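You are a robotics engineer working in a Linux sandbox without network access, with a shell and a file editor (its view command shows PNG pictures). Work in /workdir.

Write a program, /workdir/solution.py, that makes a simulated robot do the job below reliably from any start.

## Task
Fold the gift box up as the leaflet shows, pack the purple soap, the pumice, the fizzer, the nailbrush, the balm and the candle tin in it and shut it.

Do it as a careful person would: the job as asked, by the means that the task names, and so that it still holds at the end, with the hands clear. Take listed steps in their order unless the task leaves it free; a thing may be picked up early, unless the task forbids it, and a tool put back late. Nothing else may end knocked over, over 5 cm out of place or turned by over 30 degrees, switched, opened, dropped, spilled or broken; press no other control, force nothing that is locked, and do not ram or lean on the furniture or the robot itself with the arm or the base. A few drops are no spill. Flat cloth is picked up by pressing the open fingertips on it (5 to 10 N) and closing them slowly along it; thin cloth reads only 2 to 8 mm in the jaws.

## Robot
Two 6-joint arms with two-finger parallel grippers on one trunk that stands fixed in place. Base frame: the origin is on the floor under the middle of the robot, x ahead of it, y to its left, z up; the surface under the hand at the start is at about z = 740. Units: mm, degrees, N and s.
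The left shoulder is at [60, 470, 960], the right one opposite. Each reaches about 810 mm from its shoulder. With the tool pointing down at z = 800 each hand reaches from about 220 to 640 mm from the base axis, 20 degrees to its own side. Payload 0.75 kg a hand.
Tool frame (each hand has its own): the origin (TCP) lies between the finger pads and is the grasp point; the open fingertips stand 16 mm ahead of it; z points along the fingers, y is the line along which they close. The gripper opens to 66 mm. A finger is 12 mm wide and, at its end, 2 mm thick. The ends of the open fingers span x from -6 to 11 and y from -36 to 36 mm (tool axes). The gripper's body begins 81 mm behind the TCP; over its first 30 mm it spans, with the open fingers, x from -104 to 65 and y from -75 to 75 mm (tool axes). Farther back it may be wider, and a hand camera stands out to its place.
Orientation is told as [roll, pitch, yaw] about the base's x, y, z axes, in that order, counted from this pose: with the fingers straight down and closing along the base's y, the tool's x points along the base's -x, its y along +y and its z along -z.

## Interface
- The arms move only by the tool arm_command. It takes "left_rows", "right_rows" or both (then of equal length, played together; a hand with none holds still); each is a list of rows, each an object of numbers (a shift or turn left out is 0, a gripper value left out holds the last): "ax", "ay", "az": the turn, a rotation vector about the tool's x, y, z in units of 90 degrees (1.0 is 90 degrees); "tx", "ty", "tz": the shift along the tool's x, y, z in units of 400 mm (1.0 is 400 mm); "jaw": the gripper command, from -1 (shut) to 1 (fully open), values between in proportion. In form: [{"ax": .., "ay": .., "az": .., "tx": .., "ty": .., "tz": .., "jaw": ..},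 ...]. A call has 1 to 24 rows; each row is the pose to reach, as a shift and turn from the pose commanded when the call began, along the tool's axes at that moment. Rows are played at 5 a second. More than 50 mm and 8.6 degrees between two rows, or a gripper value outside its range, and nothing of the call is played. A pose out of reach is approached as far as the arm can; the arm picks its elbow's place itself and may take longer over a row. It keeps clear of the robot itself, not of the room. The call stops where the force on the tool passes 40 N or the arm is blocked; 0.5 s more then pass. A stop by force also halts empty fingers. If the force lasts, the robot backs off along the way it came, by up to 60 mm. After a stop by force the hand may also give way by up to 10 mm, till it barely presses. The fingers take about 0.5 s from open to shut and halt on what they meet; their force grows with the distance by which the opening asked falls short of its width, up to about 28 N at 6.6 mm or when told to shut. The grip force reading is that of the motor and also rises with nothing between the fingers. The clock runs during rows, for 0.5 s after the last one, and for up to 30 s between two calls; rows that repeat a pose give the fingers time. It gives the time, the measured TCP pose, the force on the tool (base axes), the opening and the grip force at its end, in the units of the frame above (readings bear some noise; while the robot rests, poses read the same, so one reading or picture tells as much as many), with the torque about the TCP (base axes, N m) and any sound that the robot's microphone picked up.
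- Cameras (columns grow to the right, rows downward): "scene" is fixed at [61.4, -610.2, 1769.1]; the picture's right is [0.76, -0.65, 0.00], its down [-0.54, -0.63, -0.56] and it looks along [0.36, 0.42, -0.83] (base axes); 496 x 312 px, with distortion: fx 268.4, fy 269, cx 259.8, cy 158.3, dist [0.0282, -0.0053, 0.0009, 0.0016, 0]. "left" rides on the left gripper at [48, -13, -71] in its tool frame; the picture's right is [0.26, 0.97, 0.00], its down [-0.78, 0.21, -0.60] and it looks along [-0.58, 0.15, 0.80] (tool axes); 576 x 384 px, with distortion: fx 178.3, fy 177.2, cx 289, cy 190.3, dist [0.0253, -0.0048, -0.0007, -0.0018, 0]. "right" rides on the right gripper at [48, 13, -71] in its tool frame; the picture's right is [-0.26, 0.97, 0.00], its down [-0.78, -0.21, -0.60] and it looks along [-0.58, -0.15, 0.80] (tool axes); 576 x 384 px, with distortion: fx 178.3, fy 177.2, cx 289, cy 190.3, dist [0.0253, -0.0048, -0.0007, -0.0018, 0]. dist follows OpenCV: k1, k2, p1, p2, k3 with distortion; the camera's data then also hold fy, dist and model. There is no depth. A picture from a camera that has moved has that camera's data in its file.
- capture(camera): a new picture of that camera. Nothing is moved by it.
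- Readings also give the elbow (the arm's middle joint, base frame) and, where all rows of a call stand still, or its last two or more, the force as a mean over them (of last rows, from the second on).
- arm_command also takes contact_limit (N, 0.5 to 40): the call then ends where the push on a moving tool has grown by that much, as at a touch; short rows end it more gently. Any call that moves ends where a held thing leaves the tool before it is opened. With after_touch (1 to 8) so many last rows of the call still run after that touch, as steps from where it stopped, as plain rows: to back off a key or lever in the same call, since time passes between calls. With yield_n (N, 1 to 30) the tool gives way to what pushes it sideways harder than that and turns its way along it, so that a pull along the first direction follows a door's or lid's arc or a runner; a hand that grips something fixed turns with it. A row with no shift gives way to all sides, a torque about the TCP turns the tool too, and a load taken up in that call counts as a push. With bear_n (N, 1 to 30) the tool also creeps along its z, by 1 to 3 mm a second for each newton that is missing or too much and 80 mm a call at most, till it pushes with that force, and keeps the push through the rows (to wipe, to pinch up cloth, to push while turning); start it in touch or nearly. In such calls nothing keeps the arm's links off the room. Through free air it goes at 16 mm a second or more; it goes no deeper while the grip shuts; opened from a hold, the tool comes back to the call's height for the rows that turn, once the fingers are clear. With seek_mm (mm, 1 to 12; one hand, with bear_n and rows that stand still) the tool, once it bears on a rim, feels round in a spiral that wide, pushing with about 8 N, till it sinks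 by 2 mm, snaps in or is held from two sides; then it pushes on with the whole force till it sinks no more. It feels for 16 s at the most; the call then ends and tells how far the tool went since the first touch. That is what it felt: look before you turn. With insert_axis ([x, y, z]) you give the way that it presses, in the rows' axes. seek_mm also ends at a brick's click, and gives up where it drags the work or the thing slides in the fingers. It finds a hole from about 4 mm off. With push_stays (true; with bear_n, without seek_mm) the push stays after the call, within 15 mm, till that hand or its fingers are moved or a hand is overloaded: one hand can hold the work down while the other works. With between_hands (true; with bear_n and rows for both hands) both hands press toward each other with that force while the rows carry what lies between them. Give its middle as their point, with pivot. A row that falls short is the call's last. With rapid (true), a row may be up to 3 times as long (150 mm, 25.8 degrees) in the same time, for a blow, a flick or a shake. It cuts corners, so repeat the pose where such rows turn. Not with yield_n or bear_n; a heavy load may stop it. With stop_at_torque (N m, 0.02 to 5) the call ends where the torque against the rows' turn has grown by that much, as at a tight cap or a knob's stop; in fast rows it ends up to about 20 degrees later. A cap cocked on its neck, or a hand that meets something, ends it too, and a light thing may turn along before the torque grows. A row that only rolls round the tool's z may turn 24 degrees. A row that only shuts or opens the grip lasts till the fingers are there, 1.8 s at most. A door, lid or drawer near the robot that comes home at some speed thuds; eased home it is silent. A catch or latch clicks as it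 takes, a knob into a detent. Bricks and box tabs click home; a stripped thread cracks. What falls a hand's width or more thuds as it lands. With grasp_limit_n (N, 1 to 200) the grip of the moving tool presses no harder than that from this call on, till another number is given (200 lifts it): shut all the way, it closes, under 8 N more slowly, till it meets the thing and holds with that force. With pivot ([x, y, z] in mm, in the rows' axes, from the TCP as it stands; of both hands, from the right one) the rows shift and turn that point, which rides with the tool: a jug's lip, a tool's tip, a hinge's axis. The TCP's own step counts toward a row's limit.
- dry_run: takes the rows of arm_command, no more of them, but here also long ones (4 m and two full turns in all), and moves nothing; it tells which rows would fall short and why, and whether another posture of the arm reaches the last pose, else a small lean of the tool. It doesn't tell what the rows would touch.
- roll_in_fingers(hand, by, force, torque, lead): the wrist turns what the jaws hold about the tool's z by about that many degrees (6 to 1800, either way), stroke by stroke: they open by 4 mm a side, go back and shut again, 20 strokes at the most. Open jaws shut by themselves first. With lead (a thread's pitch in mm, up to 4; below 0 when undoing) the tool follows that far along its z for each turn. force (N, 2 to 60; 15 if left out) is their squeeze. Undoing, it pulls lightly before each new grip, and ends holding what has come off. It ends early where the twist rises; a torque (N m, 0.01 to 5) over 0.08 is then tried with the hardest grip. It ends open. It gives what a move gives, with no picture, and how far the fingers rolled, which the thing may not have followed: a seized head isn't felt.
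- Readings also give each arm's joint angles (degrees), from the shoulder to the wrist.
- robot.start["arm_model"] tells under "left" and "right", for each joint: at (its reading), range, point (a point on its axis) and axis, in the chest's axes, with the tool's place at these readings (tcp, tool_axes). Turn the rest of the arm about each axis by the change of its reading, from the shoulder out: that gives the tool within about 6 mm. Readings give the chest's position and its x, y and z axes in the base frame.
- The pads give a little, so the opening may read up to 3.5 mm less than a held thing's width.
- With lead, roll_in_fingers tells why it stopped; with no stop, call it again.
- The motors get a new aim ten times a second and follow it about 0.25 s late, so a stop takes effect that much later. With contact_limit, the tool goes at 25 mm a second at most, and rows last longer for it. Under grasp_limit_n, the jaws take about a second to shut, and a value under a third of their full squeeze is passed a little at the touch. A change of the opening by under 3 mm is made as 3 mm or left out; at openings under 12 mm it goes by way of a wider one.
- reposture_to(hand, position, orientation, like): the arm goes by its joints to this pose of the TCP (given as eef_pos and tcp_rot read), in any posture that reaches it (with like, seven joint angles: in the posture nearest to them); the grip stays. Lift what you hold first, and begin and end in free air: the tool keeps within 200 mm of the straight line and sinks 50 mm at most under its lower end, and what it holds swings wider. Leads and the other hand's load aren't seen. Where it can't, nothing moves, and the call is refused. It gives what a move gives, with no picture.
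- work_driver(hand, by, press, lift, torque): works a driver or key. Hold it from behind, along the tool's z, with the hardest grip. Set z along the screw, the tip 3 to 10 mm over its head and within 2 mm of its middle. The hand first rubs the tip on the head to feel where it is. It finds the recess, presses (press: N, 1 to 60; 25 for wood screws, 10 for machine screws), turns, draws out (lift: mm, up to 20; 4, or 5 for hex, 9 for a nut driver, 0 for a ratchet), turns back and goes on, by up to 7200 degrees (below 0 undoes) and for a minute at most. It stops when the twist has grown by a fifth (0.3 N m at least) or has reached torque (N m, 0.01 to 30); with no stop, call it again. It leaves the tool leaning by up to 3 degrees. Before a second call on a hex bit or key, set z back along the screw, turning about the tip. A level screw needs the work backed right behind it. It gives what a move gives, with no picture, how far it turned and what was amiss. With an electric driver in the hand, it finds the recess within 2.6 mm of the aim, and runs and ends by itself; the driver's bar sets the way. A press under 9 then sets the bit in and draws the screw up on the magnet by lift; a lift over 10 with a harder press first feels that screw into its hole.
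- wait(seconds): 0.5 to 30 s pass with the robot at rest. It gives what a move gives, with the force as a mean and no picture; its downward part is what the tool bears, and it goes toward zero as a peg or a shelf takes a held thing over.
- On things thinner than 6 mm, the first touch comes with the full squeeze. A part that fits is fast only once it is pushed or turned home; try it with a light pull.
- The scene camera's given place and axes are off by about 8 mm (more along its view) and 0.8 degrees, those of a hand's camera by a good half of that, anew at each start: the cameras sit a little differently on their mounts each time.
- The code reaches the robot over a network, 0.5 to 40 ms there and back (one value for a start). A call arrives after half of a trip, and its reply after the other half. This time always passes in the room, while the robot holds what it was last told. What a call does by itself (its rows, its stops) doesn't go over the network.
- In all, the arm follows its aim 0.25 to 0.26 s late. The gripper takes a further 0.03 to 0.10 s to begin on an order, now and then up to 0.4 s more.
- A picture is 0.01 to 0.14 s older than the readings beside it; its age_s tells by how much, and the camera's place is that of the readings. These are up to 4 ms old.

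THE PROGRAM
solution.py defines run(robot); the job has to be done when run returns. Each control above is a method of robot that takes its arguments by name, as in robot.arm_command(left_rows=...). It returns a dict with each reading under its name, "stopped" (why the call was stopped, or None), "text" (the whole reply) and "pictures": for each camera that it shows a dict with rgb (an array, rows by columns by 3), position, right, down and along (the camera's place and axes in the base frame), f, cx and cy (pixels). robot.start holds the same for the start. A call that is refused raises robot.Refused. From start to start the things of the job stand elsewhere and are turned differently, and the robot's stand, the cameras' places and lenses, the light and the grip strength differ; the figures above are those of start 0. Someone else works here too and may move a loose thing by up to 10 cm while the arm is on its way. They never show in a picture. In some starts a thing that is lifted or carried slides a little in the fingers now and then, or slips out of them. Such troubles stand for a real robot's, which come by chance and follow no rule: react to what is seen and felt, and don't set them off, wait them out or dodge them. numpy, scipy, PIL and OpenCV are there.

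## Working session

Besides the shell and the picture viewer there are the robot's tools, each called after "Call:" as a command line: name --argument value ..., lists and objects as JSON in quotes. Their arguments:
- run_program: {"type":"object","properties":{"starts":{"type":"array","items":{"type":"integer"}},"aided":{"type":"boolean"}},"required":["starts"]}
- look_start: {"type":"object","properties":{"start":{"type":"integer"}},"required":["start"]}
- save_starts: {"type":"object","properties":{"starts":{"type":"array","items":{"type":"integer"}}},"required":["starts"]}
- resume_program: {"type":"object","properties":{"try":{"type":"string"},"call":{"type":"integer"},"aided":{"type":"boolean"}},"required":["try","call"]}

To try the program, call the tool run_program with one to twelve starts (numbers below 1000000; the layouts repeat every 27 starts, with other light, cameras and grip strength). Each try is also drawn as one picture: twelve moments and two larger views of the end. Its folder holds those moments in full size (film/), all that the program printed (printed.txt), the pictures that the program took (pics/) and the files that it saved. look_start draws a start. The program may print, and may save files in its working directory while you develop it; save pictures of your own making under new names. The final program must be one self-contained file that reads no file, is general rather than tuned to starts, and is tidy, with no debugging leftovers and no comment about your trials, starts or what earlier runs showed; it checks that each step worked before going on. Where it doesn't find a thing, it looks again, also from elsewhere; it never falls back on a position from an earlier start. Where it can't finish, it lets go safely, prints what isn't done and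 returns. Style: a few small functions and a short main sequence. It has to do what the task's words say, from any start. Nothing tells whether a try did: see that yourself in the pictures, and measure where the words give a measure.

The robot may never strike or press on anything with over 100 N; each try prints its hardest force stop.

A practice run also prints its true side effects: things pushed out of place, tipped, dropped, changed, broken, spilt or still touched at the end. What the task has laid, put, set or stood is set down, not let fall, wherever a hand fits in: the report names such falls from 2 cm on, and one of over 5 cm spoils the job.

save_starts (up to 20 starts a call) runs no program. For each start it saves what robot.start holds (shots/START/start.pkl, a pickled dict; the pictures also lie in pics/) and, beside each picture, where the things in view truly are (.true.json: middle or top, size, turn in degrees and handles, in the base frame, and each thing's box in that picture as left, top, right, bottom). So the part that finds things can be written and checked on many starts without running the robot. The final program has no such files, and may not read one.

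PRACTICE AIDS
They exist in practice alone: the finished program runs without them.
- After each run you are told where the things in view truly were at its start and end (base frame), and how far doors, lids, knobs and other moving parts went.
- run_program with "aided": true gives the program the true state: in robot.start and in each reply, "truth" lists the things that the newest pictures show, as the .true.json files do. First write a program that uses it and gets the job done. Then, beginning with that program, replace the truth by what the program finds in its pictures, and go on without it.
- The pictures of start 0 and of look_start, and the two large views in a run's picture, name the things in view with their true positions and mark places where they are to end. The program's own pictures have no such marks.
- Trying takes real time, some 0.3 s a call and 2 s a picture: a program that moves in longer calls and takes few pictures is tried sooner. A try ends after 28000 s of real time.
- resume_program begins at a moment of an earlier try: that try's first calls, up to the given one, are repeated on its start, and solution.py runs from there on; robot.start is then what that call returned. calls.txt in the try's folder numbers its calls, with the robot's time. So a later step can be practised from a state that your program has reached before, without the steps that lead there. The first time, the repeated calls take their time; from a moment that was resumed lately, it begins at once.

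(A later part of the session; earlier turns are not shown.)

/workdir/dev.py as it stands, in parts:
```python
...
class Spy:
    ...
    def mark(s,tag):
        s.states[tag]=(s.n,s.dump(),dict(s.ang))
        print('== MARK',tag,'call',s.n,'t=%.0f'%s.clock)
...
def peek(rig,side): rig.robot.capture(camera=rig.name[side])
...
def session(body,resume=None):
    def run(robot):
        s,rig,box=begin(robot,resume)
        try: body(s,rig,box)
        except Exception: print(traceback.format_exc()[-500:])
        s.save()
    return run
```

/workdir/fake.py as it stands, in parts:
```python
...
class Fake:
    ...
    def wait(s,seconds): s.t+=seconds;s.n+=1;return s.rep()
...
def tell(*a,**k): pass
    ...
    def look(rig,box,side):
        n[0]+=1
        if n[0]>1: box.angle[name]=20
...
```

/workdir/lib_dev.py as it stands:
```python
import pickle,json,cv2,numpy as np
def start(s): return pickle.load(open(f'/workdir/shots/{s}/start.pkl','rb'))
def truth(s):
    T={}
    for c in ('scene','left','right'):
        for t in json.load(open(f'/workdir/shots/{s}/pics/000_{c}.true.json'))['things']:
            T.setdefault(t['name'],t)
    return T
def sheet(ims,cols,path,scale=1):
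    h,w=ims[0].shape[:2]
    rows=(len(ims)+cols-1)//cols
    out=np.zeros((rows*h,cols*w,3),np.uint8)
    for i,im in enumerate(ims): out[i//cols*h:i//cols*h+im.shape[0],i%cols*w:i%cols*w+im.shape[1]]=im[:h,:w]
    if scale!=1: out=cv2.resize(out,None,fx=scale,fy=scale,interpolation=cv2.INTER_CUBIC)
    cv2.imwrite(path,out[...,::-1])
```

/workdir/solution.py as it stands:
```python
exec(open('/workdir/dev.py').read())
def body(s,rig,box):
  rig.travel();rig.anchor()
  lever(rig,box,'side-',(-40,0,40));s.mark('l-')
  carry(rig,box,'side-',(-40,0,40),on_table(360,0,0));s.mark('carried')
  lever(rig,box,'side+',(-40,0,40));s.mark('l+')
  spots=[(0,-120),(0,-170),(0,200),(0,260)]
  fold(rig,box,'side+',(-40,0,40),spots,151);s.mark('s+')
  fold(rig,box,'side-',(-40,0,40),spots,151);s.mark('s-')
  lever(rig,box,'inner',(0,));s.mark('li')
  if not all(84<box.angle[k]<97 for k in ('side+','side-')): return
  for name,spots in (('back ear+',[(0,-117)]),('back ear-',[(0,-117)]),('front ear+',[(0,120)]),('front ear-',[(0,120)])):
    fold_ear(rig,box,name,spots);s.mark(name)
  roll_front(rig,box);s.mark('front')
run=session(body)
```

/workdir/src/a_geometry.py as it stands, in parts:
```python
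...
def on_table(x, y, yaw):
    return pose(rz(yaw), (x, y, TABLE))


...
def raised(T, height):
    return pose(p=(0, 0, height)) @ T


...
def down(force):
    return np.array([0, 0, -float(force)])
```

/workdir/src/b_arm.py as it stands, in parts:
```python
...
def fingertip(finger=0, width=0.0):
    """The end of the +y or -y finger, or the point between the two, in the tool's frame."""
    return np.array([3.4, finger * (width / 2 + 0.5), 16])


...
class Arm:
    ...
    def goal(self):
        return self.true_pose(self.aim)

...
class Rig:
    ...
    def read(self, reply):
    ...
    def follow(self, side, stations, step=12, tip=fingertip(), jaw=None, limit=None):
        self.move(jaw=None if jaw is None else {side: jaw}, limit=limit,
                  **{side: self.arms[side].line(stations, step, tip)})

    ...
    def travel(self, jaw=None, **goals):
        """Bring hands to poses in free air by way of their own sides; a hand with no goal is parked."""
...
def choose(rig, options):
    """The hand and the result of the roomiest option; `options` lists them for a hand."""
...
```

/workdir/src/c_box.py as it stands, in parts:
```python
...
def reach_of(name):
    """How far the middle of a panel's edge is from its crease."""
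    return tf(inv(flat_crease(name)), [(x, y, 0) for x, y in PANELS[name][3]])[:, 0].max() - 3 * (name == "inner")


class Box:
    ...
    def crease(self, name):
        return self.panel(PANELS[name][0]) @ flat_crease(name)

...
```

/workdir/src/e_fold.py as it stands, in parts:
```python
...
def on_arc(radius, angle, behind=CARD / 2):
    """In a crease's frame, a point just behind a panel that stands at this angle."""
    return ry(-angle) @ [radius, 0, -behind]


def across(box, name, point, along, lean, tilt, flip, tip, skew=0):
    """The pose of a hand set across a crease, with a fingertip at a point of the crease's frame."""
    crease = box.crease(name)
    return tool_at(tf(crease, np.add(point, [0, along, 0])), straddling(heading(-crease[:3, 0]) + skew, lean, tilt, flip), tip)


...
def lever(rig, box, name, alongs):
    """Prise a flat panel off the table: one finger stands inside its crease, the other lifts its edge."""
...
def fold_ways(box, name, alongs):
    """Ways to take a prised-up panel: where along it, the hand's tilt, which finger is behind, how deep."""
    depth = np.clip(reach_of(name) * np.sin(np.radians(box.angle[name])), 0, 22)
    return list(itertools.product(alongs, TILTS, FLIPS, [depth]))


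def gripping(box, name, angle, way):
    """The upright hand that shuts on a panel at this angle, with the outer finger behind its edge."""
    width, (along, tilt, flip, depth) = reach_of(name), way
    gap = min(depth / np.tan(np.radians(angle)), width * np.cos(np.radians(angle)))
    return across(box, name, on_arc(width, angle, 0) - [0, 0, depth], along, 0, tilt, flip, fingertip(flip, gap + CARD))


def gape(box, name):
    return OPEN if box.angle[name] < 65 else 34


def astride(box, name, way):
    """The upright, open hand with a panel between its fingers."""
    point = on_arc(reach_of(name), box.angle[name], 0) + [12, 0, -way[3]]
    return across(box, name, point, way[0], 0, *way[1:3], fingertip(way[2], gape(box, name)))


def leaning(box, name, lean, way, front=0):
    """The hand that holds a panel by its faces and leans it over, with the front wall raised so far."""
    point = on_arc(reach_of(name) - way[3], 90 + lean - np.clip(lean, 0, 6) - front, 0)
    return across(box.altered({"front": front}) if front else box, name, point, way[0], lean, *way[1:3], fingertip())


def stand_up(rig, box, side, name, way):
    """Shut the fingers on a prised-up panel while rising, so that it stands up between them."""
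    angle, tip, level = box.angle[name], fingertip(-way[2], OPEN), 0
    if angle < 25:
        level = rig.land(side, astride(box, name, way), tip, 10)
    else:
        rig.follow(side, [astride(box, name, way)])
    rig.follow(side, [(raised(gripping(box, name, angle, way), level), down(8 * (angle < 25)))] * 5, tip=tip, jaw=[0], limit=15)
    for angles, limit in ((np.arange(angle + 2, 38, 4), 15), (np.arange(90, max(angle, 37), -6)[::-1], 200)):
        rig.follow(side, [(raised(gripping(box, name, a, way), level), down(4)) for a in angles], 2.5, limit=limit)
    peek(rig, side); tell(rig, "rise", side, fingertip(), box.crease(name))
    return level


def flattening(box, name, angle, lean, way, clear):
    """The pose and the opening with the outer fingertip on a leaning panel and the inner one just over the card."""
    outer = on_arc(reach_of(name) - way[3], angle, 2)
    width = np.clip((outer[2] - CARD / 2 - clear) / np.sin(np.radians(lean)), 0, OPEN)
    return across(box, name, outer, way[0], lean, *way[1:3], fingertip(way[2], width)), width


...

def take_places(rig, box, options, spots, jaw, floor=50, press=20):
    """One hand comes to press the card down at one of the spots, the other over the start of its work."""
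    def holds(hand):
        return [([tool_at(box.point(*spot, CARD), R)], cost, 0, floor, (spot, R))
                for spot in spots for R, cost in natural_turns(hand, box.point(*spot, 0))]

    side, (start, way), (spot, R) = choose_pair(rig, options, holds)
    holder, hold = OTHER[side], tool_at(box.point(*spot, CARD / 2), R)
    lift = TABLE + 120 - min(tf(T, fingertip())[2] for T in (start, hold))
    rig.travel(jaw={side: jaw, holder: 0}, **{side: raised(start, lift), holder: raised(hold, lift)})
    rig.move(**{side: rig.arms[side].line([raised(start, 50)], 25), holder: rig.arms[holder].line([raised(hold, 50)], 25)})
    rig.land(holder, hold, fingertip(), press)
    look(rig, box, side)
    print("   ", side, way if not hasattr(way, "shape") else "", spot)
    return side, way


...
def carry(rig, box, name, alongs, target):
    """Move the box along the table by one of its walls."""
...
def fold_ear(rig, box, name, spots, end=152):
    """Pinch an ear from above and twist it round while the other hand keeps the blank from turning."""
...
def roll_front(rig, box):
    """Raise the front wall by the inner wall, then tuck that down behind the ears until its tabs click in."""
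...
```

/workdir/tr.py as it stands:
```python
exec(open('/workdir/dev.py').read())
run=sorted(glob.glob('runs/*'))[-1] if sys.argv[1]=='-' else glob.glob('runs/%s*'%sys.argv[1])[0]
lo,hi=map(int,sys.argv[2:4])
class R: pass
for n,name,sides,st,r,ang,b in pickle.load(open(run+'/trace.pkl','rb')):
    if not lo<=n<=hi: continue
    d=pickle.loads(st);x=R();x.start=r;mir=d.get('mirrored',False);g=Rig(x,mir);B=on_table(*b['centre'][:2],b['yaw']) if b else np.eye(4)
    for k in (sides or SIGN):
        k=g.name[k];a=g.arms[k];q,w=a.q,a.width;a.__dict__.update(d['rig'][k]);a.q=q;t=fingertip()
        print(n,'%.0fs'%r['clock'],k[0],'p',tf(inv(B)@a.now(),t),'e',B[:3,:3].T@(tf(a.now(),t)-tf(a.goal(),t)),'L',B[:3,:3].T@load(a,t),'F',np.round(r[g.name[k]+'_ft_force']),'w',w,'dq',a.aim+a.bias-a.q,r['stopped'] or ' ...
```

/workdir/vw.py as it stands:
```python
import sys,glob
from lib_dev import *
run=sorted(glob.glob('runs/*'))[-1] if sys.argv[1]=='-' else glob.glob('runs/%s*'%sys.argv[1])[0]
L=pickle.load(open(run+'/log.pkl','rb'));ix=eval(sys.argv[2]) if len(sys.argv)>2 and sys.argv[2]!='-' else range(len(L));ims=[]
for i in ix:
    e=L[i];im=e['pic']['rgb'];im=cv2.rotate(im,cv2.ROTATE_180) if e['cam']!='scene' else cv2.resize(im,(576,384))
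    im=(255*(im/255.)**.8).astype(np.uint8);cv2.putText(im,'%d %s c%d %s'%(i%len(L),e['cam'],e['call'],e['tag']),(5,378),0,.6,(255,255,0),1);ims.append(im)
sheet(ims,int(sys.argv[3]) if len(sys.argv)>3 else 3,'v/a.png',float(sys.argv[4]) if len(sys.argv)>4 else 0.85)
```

Call:
run_program --starts '[0]' --aided true

```text
start 0: the program ran to its end; ended at 60 s after 33 calls; force stops 0; side effects: gift box left side is still touched; picture: runs/051_start0/film.png
truly, at the start (base frame, mm): gift box middle [390.0, 13.0, 741.0], turned 12.0 degrees; purple soap middle [550.0, 255.0, 750.0], turned 81.0 degrees; gift box inside top [389.0, 14.0, 743.0], turned 12.0 degrees; pumice middle [572.0, 496.0, 750.0], turned 145.0 degrees; fizzer middle [681.0, -171.0, 749.0], turned 29.0 degrees; nailbrush middle [674.0, -369.0, 751.0], turned 100.0 degrees; balm middle [423.0, 543.0, 749.0], turned 128.0 degrees; candle tin middle [529.0, -372.0, 749.0], turned -107.0 degrees; gift box left back ear middle [256.0, 104.0, 741.0], turned to 0.0 degrees (shut 90.0, open 0.0); gift box back wall middle [365.0, 127.0, 741.0], turned to -0.0 degrees (shut 90.0, open 0.0); gift box left lid wing middle [242.0, 219.0, 741.0], turned to 0.0 degrees (shut 90.0, open 0.0); gift box left side middle [280.0, -11.0, 741.0], turned to 0.0 degrees (shut 90.0, open 0.0); gift box lid middle [342.0, 237.0, 741.0], turned to 0.0 degrees (shut 90.0, open 0.0); gift box right back ear middle [475.0, 150.0, 741.0], turned to 0.0 degrees (shut 90.0, open 0.0); gift box right lid wing middle [441.0, 261.0, 741.0], turned to 0.0 degrees (shut 90.0, open 0.0); gift box lid flap middle [320.0, 342.0, 741.0], turned to 0.0 degrees (shut 90.0, open 0.0)
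truly, at the end (base frame, mm): gift box middle [407.0, 15.0, 741.0], turned 11.0 degrees; purple soap middle [550.0, 255.0, 750.0], turned 81.0 degrees; gift box inside top [407.0, 17.0, 743.0], turned 11.0 degrees; pumice middle [572.0, 496.0, 750.0], turned 145.0 degrees; fizzer middle [681.0, -171.0, 749.0], turned 29.0 degrees; nailbrush middle [674.0, -369.0, 751.0], turned 100.0 degrees; balm middle [423.0, 543.0, 749.0], turned 128.0 degrees; candle tin middle [529.0, -372.0, 749.0], turned -107.0 degrees; gift box left side middle [302.0, -6.0, 757.0], turned to 36.5 degrees (shut 90.0, open 0.0); gift box left front ear middle [325.0, -121.0, 757.0], turned to -0.0 degrees (shut 90.0, open 0.0); gift box left back ear middle [279.0, 109.0, 757.0], turned to 0.3 degrees (shut 90.0, open 0.0); gift box front wall middle [430.0, -100.0, 742.0], turned to 0.3 degrees (shut 90.0, open 0.0); gift box back wall middle [384.0, 130.0, 741.0], turned to 0.0 degrees (shut 90.0, open 0.0); gift box wall top middle [436.0, -128.0, 742.0], turned to -0.0 degrees (shut 90.0, open 0.0); gift box inner wall middle [441.0, -156.0, 742.0], turned to 0.0 degrees (shut 90.0, open 0.0); gift box right side middle [517.0, 38.0, 742.0], turned to 0.0 degrees (shut 90.0, open 0.0)
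truly, parts that move: gift box left back ear turns from 90 (shut) to 0 (open) degrees: 0 at the start, 0 to 0.5 on the way, 0.3 at the end; gift box back wall turns from 90 (shut) to 0 (open) degrees: -0 at the start, -0 to 0.1 on the way, 0 at the end; gift box left lid wing turns from 90 (shut) to 0 (open) degrees: 0 at the start, 0 to 0.5 on the way, 0.5 at the end; gift box left side turns from 90 (shut) to 0 (open) degrees: 0 at the start, 0 to 57.3 on the way, 36.5 at the end; gift box lid turns from 90 (shut) to 0 (open) degrees: 0 at the start, 0 to 0 on the way, 0 at the end; gift box right back ear turns from 90 (shut) to 0 (open) degrees: 0 at the start, 0 to 0.4 on the way, 0.4 at the end; gift box right lid wing turns from 90 (shut) to 0 (open) degrees: 0 at the start, 0 to 0 on the way, -0 at the end; gift box lid flap turns from 90 (shut) to 0 (open) degrees: 0 at the start, 0 to 0.1 on the way, 0.1 at the end
    . score [(10, 'left'), (14, 'right')]
    side- set 0.0
    side- set 6.4
    side- set 24.4
== MARK l- call 24 t=45
    . score [(27, 'left'), (27, 'right')]
move(jaw=None if jaw is None else {side: jaw}, limit=limit,
    ~~~~~~~~~^^^^^^^^^^^^^^^^^^^^^^^^^^^^^^^^^^^^^^^^^^^^^^^^^^^^^^^
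              **{side: self.arms[side].line(stations, step, tip)})
              ^^^^^^^^^^^^^^^^^^^^^^^^^^^^^^^^^^^^^^^^^^^^^^^^^^^^
  File "/workdir/src/b_arm.py", line 227, in move
    raise Trouble(self.reply["stopped"] or "a move fell short")
<run_path>.Trouble: stopped in row 4 (left hand): the held thing left the tool; the commanded pose is now the measured one
```

```bash
cd /workdir; cut -c1-170 runs/051_start0/printed.txt | head -42
```

```text
    . score [(10, 'left'), (14, 'right')]
    side- set 0.0
    side- set 6.4
    side- set 24.4
== MARK l- call 24 t=45
    . score [(27, 'left'), (27, 'right')]
move(jaw=None if jaw is None else {side: jaw}, limit=limit,
    ~~~~~~~~~^^^^^^^^^^^^^^^^^^^^^^^^^^^^^^^^^^^^^^^^^^^^^^^^^^^^^^^
              **{side: self.arms[side].line(stations, step, tip)})
              ^^^^^^^^^^^^^^^^^^^^^^^^^^^^^^^^^^^^^^^^^^^^^^^^^^^^
  File "/workdir/src/b_arm.py", line 227, in move
    raise Trouble(self.reply["stopped"] or "a move fell short")
<run_path>.Trouble: stopped in row 4 (left hand): the held thing left the tool; the commanded pose is now the measured one
```

```bash
cd /workdir; python3 tr.py 051 8 34 | cut -c1-150; python3 vw.py 051 - 3 0.8
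```

```text
8 16s r p [-108.3  -39.4    3. ] e [1.3 0.7 3.3] L [  0.7   1.3 -14.4] F [ 3.  2. 18.] w 65.6 dq [ 0.1  1.5  0.7 -0.5 -0.1 -1. ] 
9 16s r p [-109.4  -40.5    2.4] e [ 0.2 -0.5 -0.3] L [ -1.6  -1.7 -18.3] F [ 6. 10.  8.] w 64.9 dq [ 0.   2.3  1.  -0.9  0.6 -1.4] 
10 18s r p [-108.9  -40.7    2.8] e [-2.4 -1.  -1.1] L [  1.7   1.8 -20.9] F [-5. -5. 24.] w 57.8 dq [-0.1  2.3  0.9 -0.6  0.2  0.4] 
11 20s r p [-107.7  -41.4    9.4] e [-1.9 -1.8 -1.2] L [  7.7   3.4 -21.1] F [-9. -6. 23.] w 57.1 dq [-1.7  2.   0.6 -0.7 -0.5  0.8] 
12 23s r p [-108.9  -41.2   13.7] e [-4.9 -1.5 -2.6] L [  9.    4.1 -21.1] F [-11.  -4.  23.] w 49.3 dq [-1.8  1.6  0.6 -1.3 -1.2  1.5] 
13 25s r p [-101.6  -43.7   13.3] e [-1.6 -3.3 -8.3] L [  3.1  -1.8 -11.6] F [-6.  1. 14.] w 36.0 dq [-1.5  0.9  0.7 -1.6 -0.7  1. ] 
14 27s r p [-118.8  -41.3   52.3] e [-0.6  0.9  0.8] L [ 0.4 -0.1 -0.8] F [ 4.  5. -4.] w 66.0 dq [-0.1  0.1 -0.1 -0.   0.1 -0.1] 
16 30s r p [-109.8  -40.3    2.8] e [-0.2 -0.3  3.1] L [  3.2   4.4 -17.1] F [ 1. -2. 21.] w 66.0 dq [ 0.1  1.6  0.5 -0.4 -0.3 -0.5] 
17 31s r p [-110.3  -41.1    2.4] e [-0.7 -1.1 -0. ] L [  0.3   0.5 -20.6] F [ 6.  8. 11.] w 64.9 dq [ 0.   2.4  0.9 -0.8  0.5 -1.2] 
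18 33s r p [-108.8  -41.6    3. ] e [-3.1 -0.8 -0.7] L [  2.7   2.9 -22.4] F [-6. -6. 26.] w 55.8 dq [-0.1  2.4  0.8 -0.7  0.2  0.4] 
19 36s r p [-107.7  -42.1    8.8] e [-2.7 -1.3 -1.5] L [  6.6   1.8 -20.5] F [-10.  -5.  23.] w 54.1 dq [-1.7  2.1  0.3 -1.3 -0.2  0.9] 
20 38s r p [-110.   -41.1   13. ] e [-5.8 -0.5 -3. ] L [  8.7   3.2 -20.1] F [-10.  -6.  23.] w 47.3 dq [-2.   1.7  0.4 -1.4 -0.9  1.6] 
21 40s r p [-106.2  -41.4   17.3] e [-5.2 -0.8 -4. ] L [  7.9   2.2 -18.3] F [-9. -3. 20.] w 46.9 dq [-2.   1.6  0.3 -1.7 -0.8  1.8] 
22 42s r p [-102.2  -41.1   20.8] e [-5.2 -0.5 -5.1] L [  7.7   1.8 -16.9] F [-10.  -2.  20.] w 46.9 dq [-2.1  1.5  0.3 -1.8 -0.9  1.7] 
23 45s r p [-115.8  -38.7   52.3] e [-0.2  0.2  0.9] L [ 1.3  1.5 -1.5] F [ 4.  6. -2.] w 66.0 dq [-0.1  0.1  0.1  0.3 -0.1 -0.3] 
25 47s r p [-117.3  -39.8  111.3] e [-1.7 -0.8  1.4] L [ 3.6  4.1 -4.6] F [-0. -0. -4.] w 66.0 dq [ 0.1  0.4 -0.3 -0.3 -0.2  0.6] 
26 50s l p [ 41.9 387.9 289.7] e [-1.6  1.   0.3] L [ 4.1 -1.9 -1.8] F [0. 0. 1.] w 66.0 dq [ 0.1  0.4 -0.3 -0.   0.  -0.4] 
26 50s r p [  -1.4 -345.9  351.6] e [-0.3  0.2 -2.6] L [-0.5 -0.2  1.5] F [6. 0. 3.] w 66.0 dq [-0.1 -0.1 -0.3  0.1  0.2  0. ] 
27 53s l p [-115.7   -0.1  107.9] e [-4.1 -0.1 -3.5] L [0.1 2.7 3.3] F [-3.  9.  1.] w 66.0 dq [-0.4  0.1 -1.  -0.2  1.  -0.1] 
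28 54s l p [-113.8   -0.9   51. ] e [-2.2 -0.9 -0.4] L [0.  1.7 1.1] F [ 2. -1.  3.] w 66.0 dq [-0.1  0.  -0.2 -0.3  0.3  0.3] 
30 56s l p [-113.3    1.7    0.4] e [-1.7  1.7 -1.1] L [  0.6  -2.  -10.7] F [-3.  4. 18.] w 66.0 dq [-0.1  1.5  0.   0.1  0.3 -0. ] 
31 56s l p [-113.3    1.5    0.3] e [-1.7  1.5 -0. ] L [  0.8  -3.  -12. ] F [-1.  1. 19.] w 66.0 dq [-0.1  1.6 -0.1  0.1  0.3 -0.1] 
32 58s l p [-110.     1.     0.5] e [-1.2  0.8  0.2] L [  0.9  -3.2 -10.2] F [-4.  7. 13.] w 43.5 dq [-0.2  0.9  0.8  0.4 -0.7  0.1] 
33 60s l p [-112.6    0.8    8.7] e [0.7 0.4 0.6] L [ 0.1 -1.2 -5.1] F [ 3. -6.  4.] w 27.9 dq [-0.1  0.6  0.2  0.5 -0.1 -0.3] stopped in row 4 (left 
```

View /workdir/runs/051_start0/film.png

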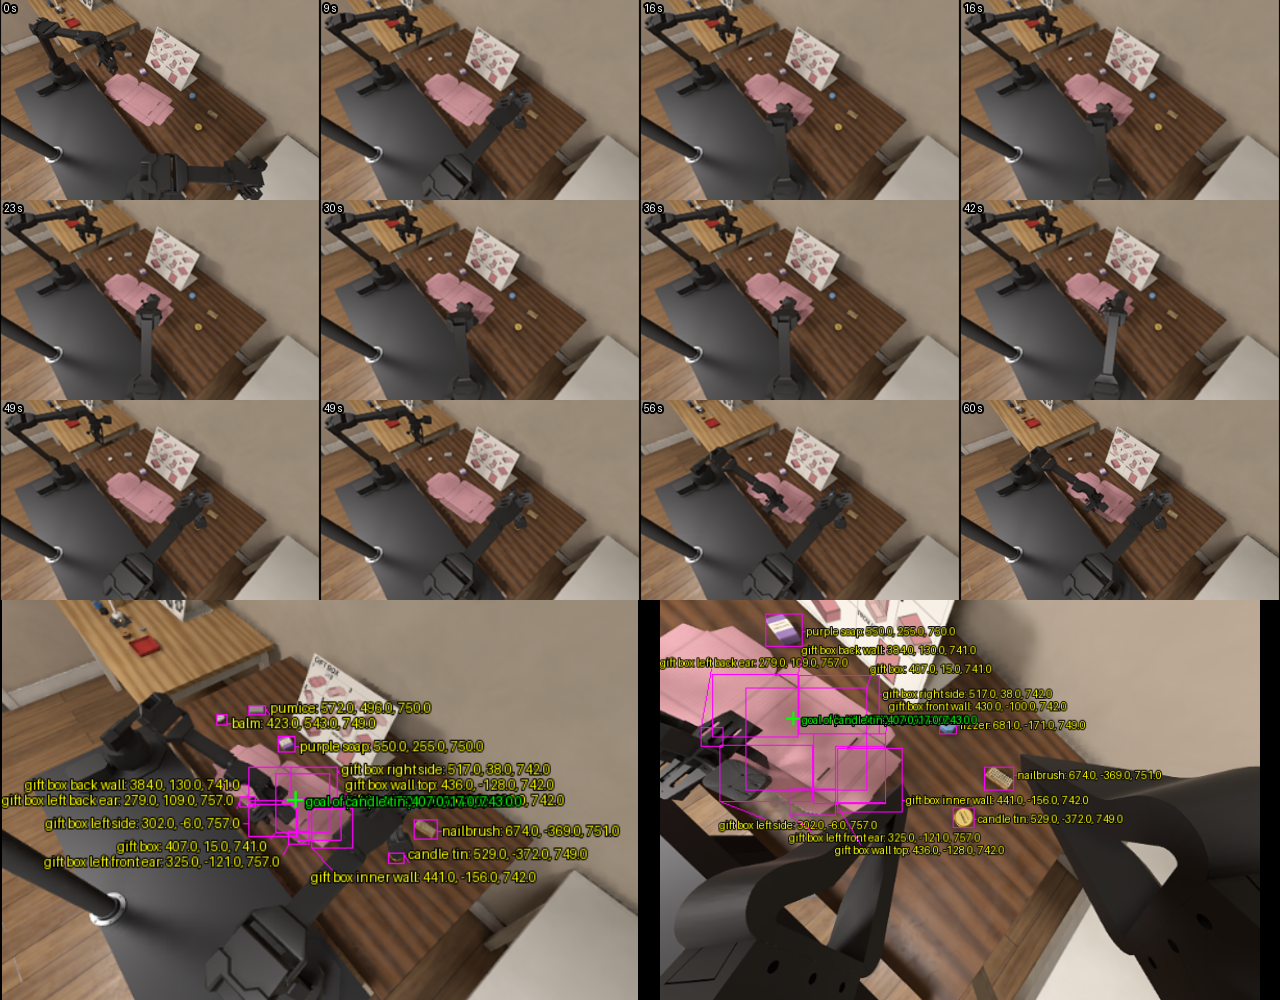

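```bash
cd /workdir; python3 - <<'E'
p='src/e_fold.py';s=open(p).read()
a=s.index('    rig.follow(side, [(raised(gripping(box, name, angle, way), level), down(8 * (angle < 25)))] * 5');b=s.index('    peek(rig, side); tell(rig, "rise"')
s=s[:a]+'''    angles = np.r_[[angle] * 3, angle + (90 - angle) * np.linspace(0, 1, int(abs(90 - angle) / 5) + 3)[1:] ** 1.3]
    rig.follow(side, [(raised(gripping(box, name, a, way), level), down(5)) for a in angles], tip=tip, jaw=[0], limit=22)
    rig.follow(side, [(rig.arms[side].goal(), down(3))], limit=200)
'''+s[b:]
open(p,'w').write(s)
E
sed -i "s/  rig.travel();rig.anchor()/  pass/; s/^  lever(rig,box,'side-'.*//; s/run=session(body)/run=session(body,('051_start0','l-'))/" solution.py; python3 fake.py | head -12
```

```text
    . score [(27, 'left'), (27, 'right')]
== MARK carried call 38 t=22
    . score [(19, 'left'), (18, 'right')]
    side+ set -0.0
    side+ set 20.0
== MARK l+ call 46 t=39
    . left gap inf room 29 30
    left (40, 12, 1, np.float64(17.511431338274235)) (0, -170)
== MARK s+ call 67 t=76
    . left gap inf room 6 30
    left (-40, -12, 1, np.float64(22.0)) (0, -120)
== MARK s- call 87 t=115
```

Call:
resume_program --try "051_start0" --call 24 --aided true

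```text
start 0: the program ran to its end; ended at 207 s after 84 calls; force stops 0; side effects: none; picture: runs/052_start0/film.png
truly, at the start (base frame, mm): gift box middle [390.0, 13.0, 741.0], turned 12.0 degrees; purple soap middle [550.0, 255.0, 750.0], turned 81.0 degrees; gift box inside top [389.0, 14.0, 743.0], turned 12.0 degrees; pumice middle [572.0, 496.0, 750.0], turned 145.0 degrees; fizzer middle [681.0, -171.0, 749.0], turned 29.0 degrees; nailbrush middle [674.0, -369.0, 751.0], turned 100.0 degrees; balm middle [423.0, 543.0, 749.0], turned 128.0 degrees; candle tin middle [529.0, -372.0, 749.0], turned -107.0 degrees; gift box left back ear middle [256.0, 104.0, 741.0], turned to 0.0 degrees (shut 90.0, open 0.0); gift box back wall middle [365.0, 127.0, 741.0], turned to -0.0 degrees (shut 90.0, open 0.0); gift box left lid wing middle [242.0, 219.0, 741.0], turned to 0.0 degrees (shut 90.0, open 0.0); gift box left side middle [280.0, -11.0, 741.0], turned to 0.0 degrees (shut 90.0, open 0.0); gift box lid middle [342.0, 237.0, 741.0], turned to 0.0 degrees (shut 90.0, open 0.0); gift box right back ear middle [475.0, 150.0, 741.0], turned to 0.0 degrees (shut 90.0, open 0.0); gift box right lid wing middle [441.0, 261.0, 741.0], turned to 0.0 degrees (shut 90.0, open 0.0); gift box lid flap middle [320.0, 342.0, 741.0], turned to 0.0 degrees (shut 90.0, open 0.0)
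truly, at the end (base frame, mm): gift box middle [375.0, 10.0, 742.0], turned 5.0 degrees; purple soap middle [550.0, 255.0, 750.0], turned 81.0 degrees; gift box inside top [375.0, 12.0, 743.0], turned 5.0 degrees; pumice middle [572.0, 496.0, 750.0], turned 145.0 degrees; fizzer middle [681.0, -171.0, 749.0], turned 29.0 degrees; nailbrush middle [674.0, -369.0, 751.0], turned 100.0 degrees; balm middle [423.0, 543.0, 749.0], turned 128.0 degrees; candle tin middle [529.0, -372.0, 749.0], turned -107.0 degrees; gift box inner wall middle [391.0, -162.0, 749.0], turned to 17.9 degrees (shut 90.0, open 0.0); gift box wall top middle [389.0, -135.0, 742.0], turned to -0.1 degrees (shut 90.0, open 0.0); gift box front wall middle [386.0, -107.0, 742.0], turned to -0.0 degrees (shut 90.0, open 0.0); gift box left front ear middle [294.0, -115.0, 766.0], turned to -1.2 degrees (shut 90.0, open 0.0); gift box right front ear middle [476.0, -98.0, 767.0], turned to -0.6 degrees (shut 90.0, open 0.0); gift box left side middle [284.0, 2.0, 767.0], turned to 79.0 degrees (shut 90.0, open 0.0); gift box right side middle [465.0, 19.0, 767.0], turned to 80.5 degrees (shut 90.0, open 0.0); gift box back wall middle [364.0, 127.0, 741.0], turned to 0.0 degrees (shut 90.0, open 0.0)
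truly, parts that move: gift box left back ear turns from 90 (shut) to 0 (open) degrees: 0 at the start, -2.5 to 0.5 on the way, -1.2 at the end; gift box back wall turns from 90 (shut) to 0 (open) degrees: -0 at the start, -1.1 to 0.6 on the way, 0 at the end; gift box left lid wing turns from 90 (shut) to 0 (open) degrees: 0 at the start, 0 to 0.5 on the way, 0.4 at the end; gift box left side turns from 90 (shut) to 0 (open) degrees: 0 at the start, 0 to 137.6 on the way, 79 at the end; gift box lid turns from 90 (shut) to 0 (open) degrees: 0 at the start, -0.2 to 1.5 on the way, 0 at the end; gift box right back ear turns from 90 (shut) to 0 (open) degrees: 0 at the start, -8.2 to 0.5 on the way, -0.6 at the end; gift box right lid wing turns from 90 (shut) to 0 (open) degrees: 0 at the start, 0 to 0.3 on the way, 0.3 at the end; gift box lid flap turns from 90 (shut) to 0 (open) degrees: 0 at the start, 0 to 0.1 on the way, 0.1 at the end
    . score [(27, 'left'), (27, 'right')]
34 rise [408.0, 16.0] 11.0 s-=88 | p[-1. -1. 26.] e[ 0.8 -0.9 -3.3] L[ 0.2 -0.9 -0.3] F4 w2.0
38 carried [374.0, 1.0] 1.0 s-=48 s+=1
== MARK carried call 38 t=68
    . score [(12, 'left'), (5, 'right')]
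    side+ set 0.9
    side+ set 20.0
== MARK l+ call 52 t=95
    . left gap inf room 29 30
    left (40, 12, 1, np.float64(17.511431338274235)) (0, -170)
64 rise [368.0, 2.0] 2.0 s-=47 inner=1 s+=88 | p[-1. 40. 32.] e[ 1.2 -0.4 -0.3] L[-2.1  2.3 -1.2] F14 w2.0
66 leant [368.0, 2.0] 2.0 s-=47 be+=-2 s+=137 fe+=-2 | p[-28.  38.  23.] e[-3.6 -1.9  0.1] L[ 3.7 -3.3 -4.2] F4 w2.4
69 pressed [367.0, 2.0] 2.0 s-=47 be+=-8 s+=138 fe+=-8 | p[-24.  40.  18.] e[ 4.9 -0.4  1.1] L[-9.8  7.2 -9.2] F24 w60.9
73 done [366.0, 2.0] 3.0 s-=47 s+=81
== MARK s+ call 73 t=134
    . right gap inf room 16 30
    right (40, 24, -1, np.float64(22.0)) (0, 200)
84 rise [365.0, 2.0] 3.0 back=-1 s-=89 lid=2 | p[ 2. 43. 23.] e[ 3.5  2.6 -6.5] L[0.3 1.3 3.1] F6 w2.0
86 leant [366.0, 3.0] 3.0 tilt1 be-=-2 s-=138 lid=1 fe-=-2 | p[-17.  42.  17.] e[ 4.   2.2 -3.6] L[-2.5 -3.  -1.3] F11 w2.4
89 pressed [375.0, 5.0] 6.0 be-=-2 s-=136 fe-=-2 | p[-27.  44.  16.] e[-2.2  4.   0.1] L[ -3.9  -3.6 -18. ] F22 w61.2
93 done [375.0, 5.0] 6.0 be-=-1 s-=79 fe-=-1
== MARK s- call 93 t=174
    . score [(25, 'right')]
    inner set 0.5
    inner set 17.9
== MARK li call 108 t=207
```

```bash
cd /workdir; cut -c1-170 runs/052_start0/printed.txt | head -42
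```

```text
    . score [(27, 'left'), (27, 'right')]
34 rise [408.0, 16.0] 11.0 s-=88 | p[-1. -1. 26.] e[ 0.8 -0.9 -3.3] L[ 0.2 -0.9 -0.3] F4 w2.0
38 carried [374.0, 1.0] 1.0 s-=48 s+=1
== MARK carried call 38 t=68
    . score [(12, 'left'), (5, 'right')]
    side+ set 0.9
    side+ set 20.0
== MARK l+ call 52 t=95
    . left gap inf room 29 30
    left (40, 12, 1, np.float64(17.511431338274235)) (0, -170)
64 rise [368.0, 2.0] 2.0 s-=47 inner=1 s+=88 | p[-1. 40. 32.] e[ 1.2 -0.4 -0.3] L[-2.1  2.3 -1.2] F14 w2.0
66 leant [368.0, 2.0] 2.0 s-=47 be+=-2 s+=137 fe+=-2 | p[-28.  38.  23.] e[-3.6 -1.9  0.1] L[ 3.7 -3.3 -4.2] F4 w2.4
69 pressed [367.0, 2.0] 2.0 s-=47 be+=-8 s+=138 fe+=-8 | p[-24.  40.  18.] e[ 4.9 -0.4  1.1] L[-9.8  7.2 -9.2] F24 w60.9
73 done [366.0, 2.0] 3.0 s-=47 s+=81
== MARK s+ call 73 t=134
    . right gap inf room 16 30
    right (40, 24, -1, np.float64(22.0)) (0, 200)
84 rise [365.0, 2.0] 3.0 back=-1 s-=89 lid=2 | p[ 2. 43. 23.] e[ 3.5  2.6 -6.5] L[0.3 1.3 3.1] F6 w2.0
86 leant [366.0, 3.0] 3.0 tilt1 be-=-2 s-=138 lid=1 fe-=-2 | p[-17.  42.  17.] e[ 4.   2.2 -3.6] L[-2.5 -3.  -1.3] F11 w2.4
89 pressed [375.0, 5.0] 6.0 be-=-2 s-=136 fe-=-2 | p[-27.  44.  16.] e[-2.2  4.   0.1] L[ -3.9  -3.6 -18. ] F22 w61.2
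93 done [375.0, 5.0] 6.0 be-=-1 s-=79 fe-=-1
== MARK s- call 93 t=174
    . score [(25, 'right')]
    inner set 0.5
    inner set 17.9
== MARK li call 108 t=207
```

```bash
cd /workdir; python3 - <<'E'
p='src/e_fold.py';s=open(p).read()
a=s.index('def flattening');b=s.index('def take_places')
s=s[:a]+'''def ironing(box, name, angle, way):
    """The shut, leaning hand that rests on a panel's edge with the back of a finger."""
    return across(box, name, on_arc(reach_of(name), angle), way[0], 46, *way[1:3], np.array([3.4, -8 * way[2], 2]))


def iron(rig, box, side, name, way, end):
    """Press a standing panel far over by its edge: the push is nearly straight down, so the box stays put."""
    start, inward = box.angle[name], -box.crease(name)[:3, 0]
    rig.follow(side, [raised(ironing(box, name, start, way), 22)], 25, jaw=[0])
    rig.follow(side, [raised(ironing(box, name, start, way), 6)] + [
        (ironing(box, name, a, way), down(8) + inward * np.interp(a, [80, 120], [2, 0])) for a in np.linspace(start, end, 14)])
    rig.wait(3)
    peek(rig, side); tell(rig, "ironed", side, np.array([3.4, -8 * way[2], 2]), box.crease(name))
    rig.follow(side, [ironing(box, name, a, way) for a in np.linspace(end, 90, 5)] + [raised(ironing(box, name, 90, way), 30)])


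def fold(rig, box, name, alongs, end):
    """Take a prised-up panel by its faces, lean it over and iron it down, so that it springs back to upright."""
    side, way = choose(rig, lambda side: [
        ([astride(box, name, way), leaning(box, name, 52, way), ironing(box, name, end, way)],
         0.4 * abs(way[1]) + 0.05 * abs(way[0]), OPEN, -20, way) for way in fold_ways(box, name, alongs)])
    rig.travel(jaw={side: gape(box, name)}, **{side: raised(astride(box, name, way), 110)})
    rig.follow(side, [raised(astride(box, name, way), 50)], 25)
    look(rig, box, side)
    level = stand_up(rig, box, side, name, way)
    rig.follow(side, [(raised(leaning(box, name, a, way), level), down(2)) for a in np.linspace(0, 52, 6)])
    rig.wait(2)
    peek(rig, side); tell(rig, "leant", side, fingertip(), box.crease(name))
    rig.follow(side, [raised(leaning(box, name, a, way), level) for a in np.linspace(52, -5, 6)])
    rig.follow(side, [leaning(box, name, -5, way)] * 3 + [raised(leaning(box, name, -5, way), 55)], 25, jaw=[30])
    look(rig, box, side)
    tell(rig, "up")
    iron(rig, box, side, name, way, end)
    look(rig, box, side)
    tell(rig, "done")


'''+s[b:]
open(p,'w').write(s)
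E
cat > solution.py <<'E'
exec(open('/workdir/dev.py').read())
def body(s,rig,box):
  carry(rig,box,'side-',(-40,0,40),on_table(360,0,0));s.mark('carried')
  lever(rig,box,'side+',(-40,0,40));s.mark('l+')
  fold(rig,box,'side+',(-40,0,40),156);s.mark('s+')
  fold(rig,box,'side-',(-40,0,40),156);s.mark('s-')
  if not all(84<box.angle[k]<97 for k in ('side+','side-')): return
  lever(rig,box,'inner',(0,));s.mark('li')
  for name,spots in (('back ear+',[(0,-117)]),('back ear-',[(0,-117)]),('front ear+',[(0,120)]),('front ear-',[(0,120)])):
    fold_ear(rig,box,name,spots);s.mark(name)
  roll_front(rig,box);s.mark('front')
run=session(body,('051_start0','l-'))
E
python3 fake.py | head -20
```

```text
    . score [(27, 'left'), (27, 'right')]
== MARK carried call 38 t=22
    . score [(19, 'left'), (18, 'right')]
    side+ set -0.0
    side+ set 20.0
== MARK l+ call 46 t=39
    . score [(23, 'left'), (23, 'right')]
== MARK s+ call 68 t=84
    . score [(0, 'left'), (0, 'right')]
== MARK s- call 90 t=132
    . score [(25, 'right')]
    inner set 0.0
    inner set 20.0
== MARK li call 99 t=151
    . left gap inf room 30 25
    left -1 (0, -117)
== MARK back ear+ call 120 t=191
    . left gap 19 room 25 22
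    left -1 (0, -117)
== MARK back ear- call 140 t=234
```

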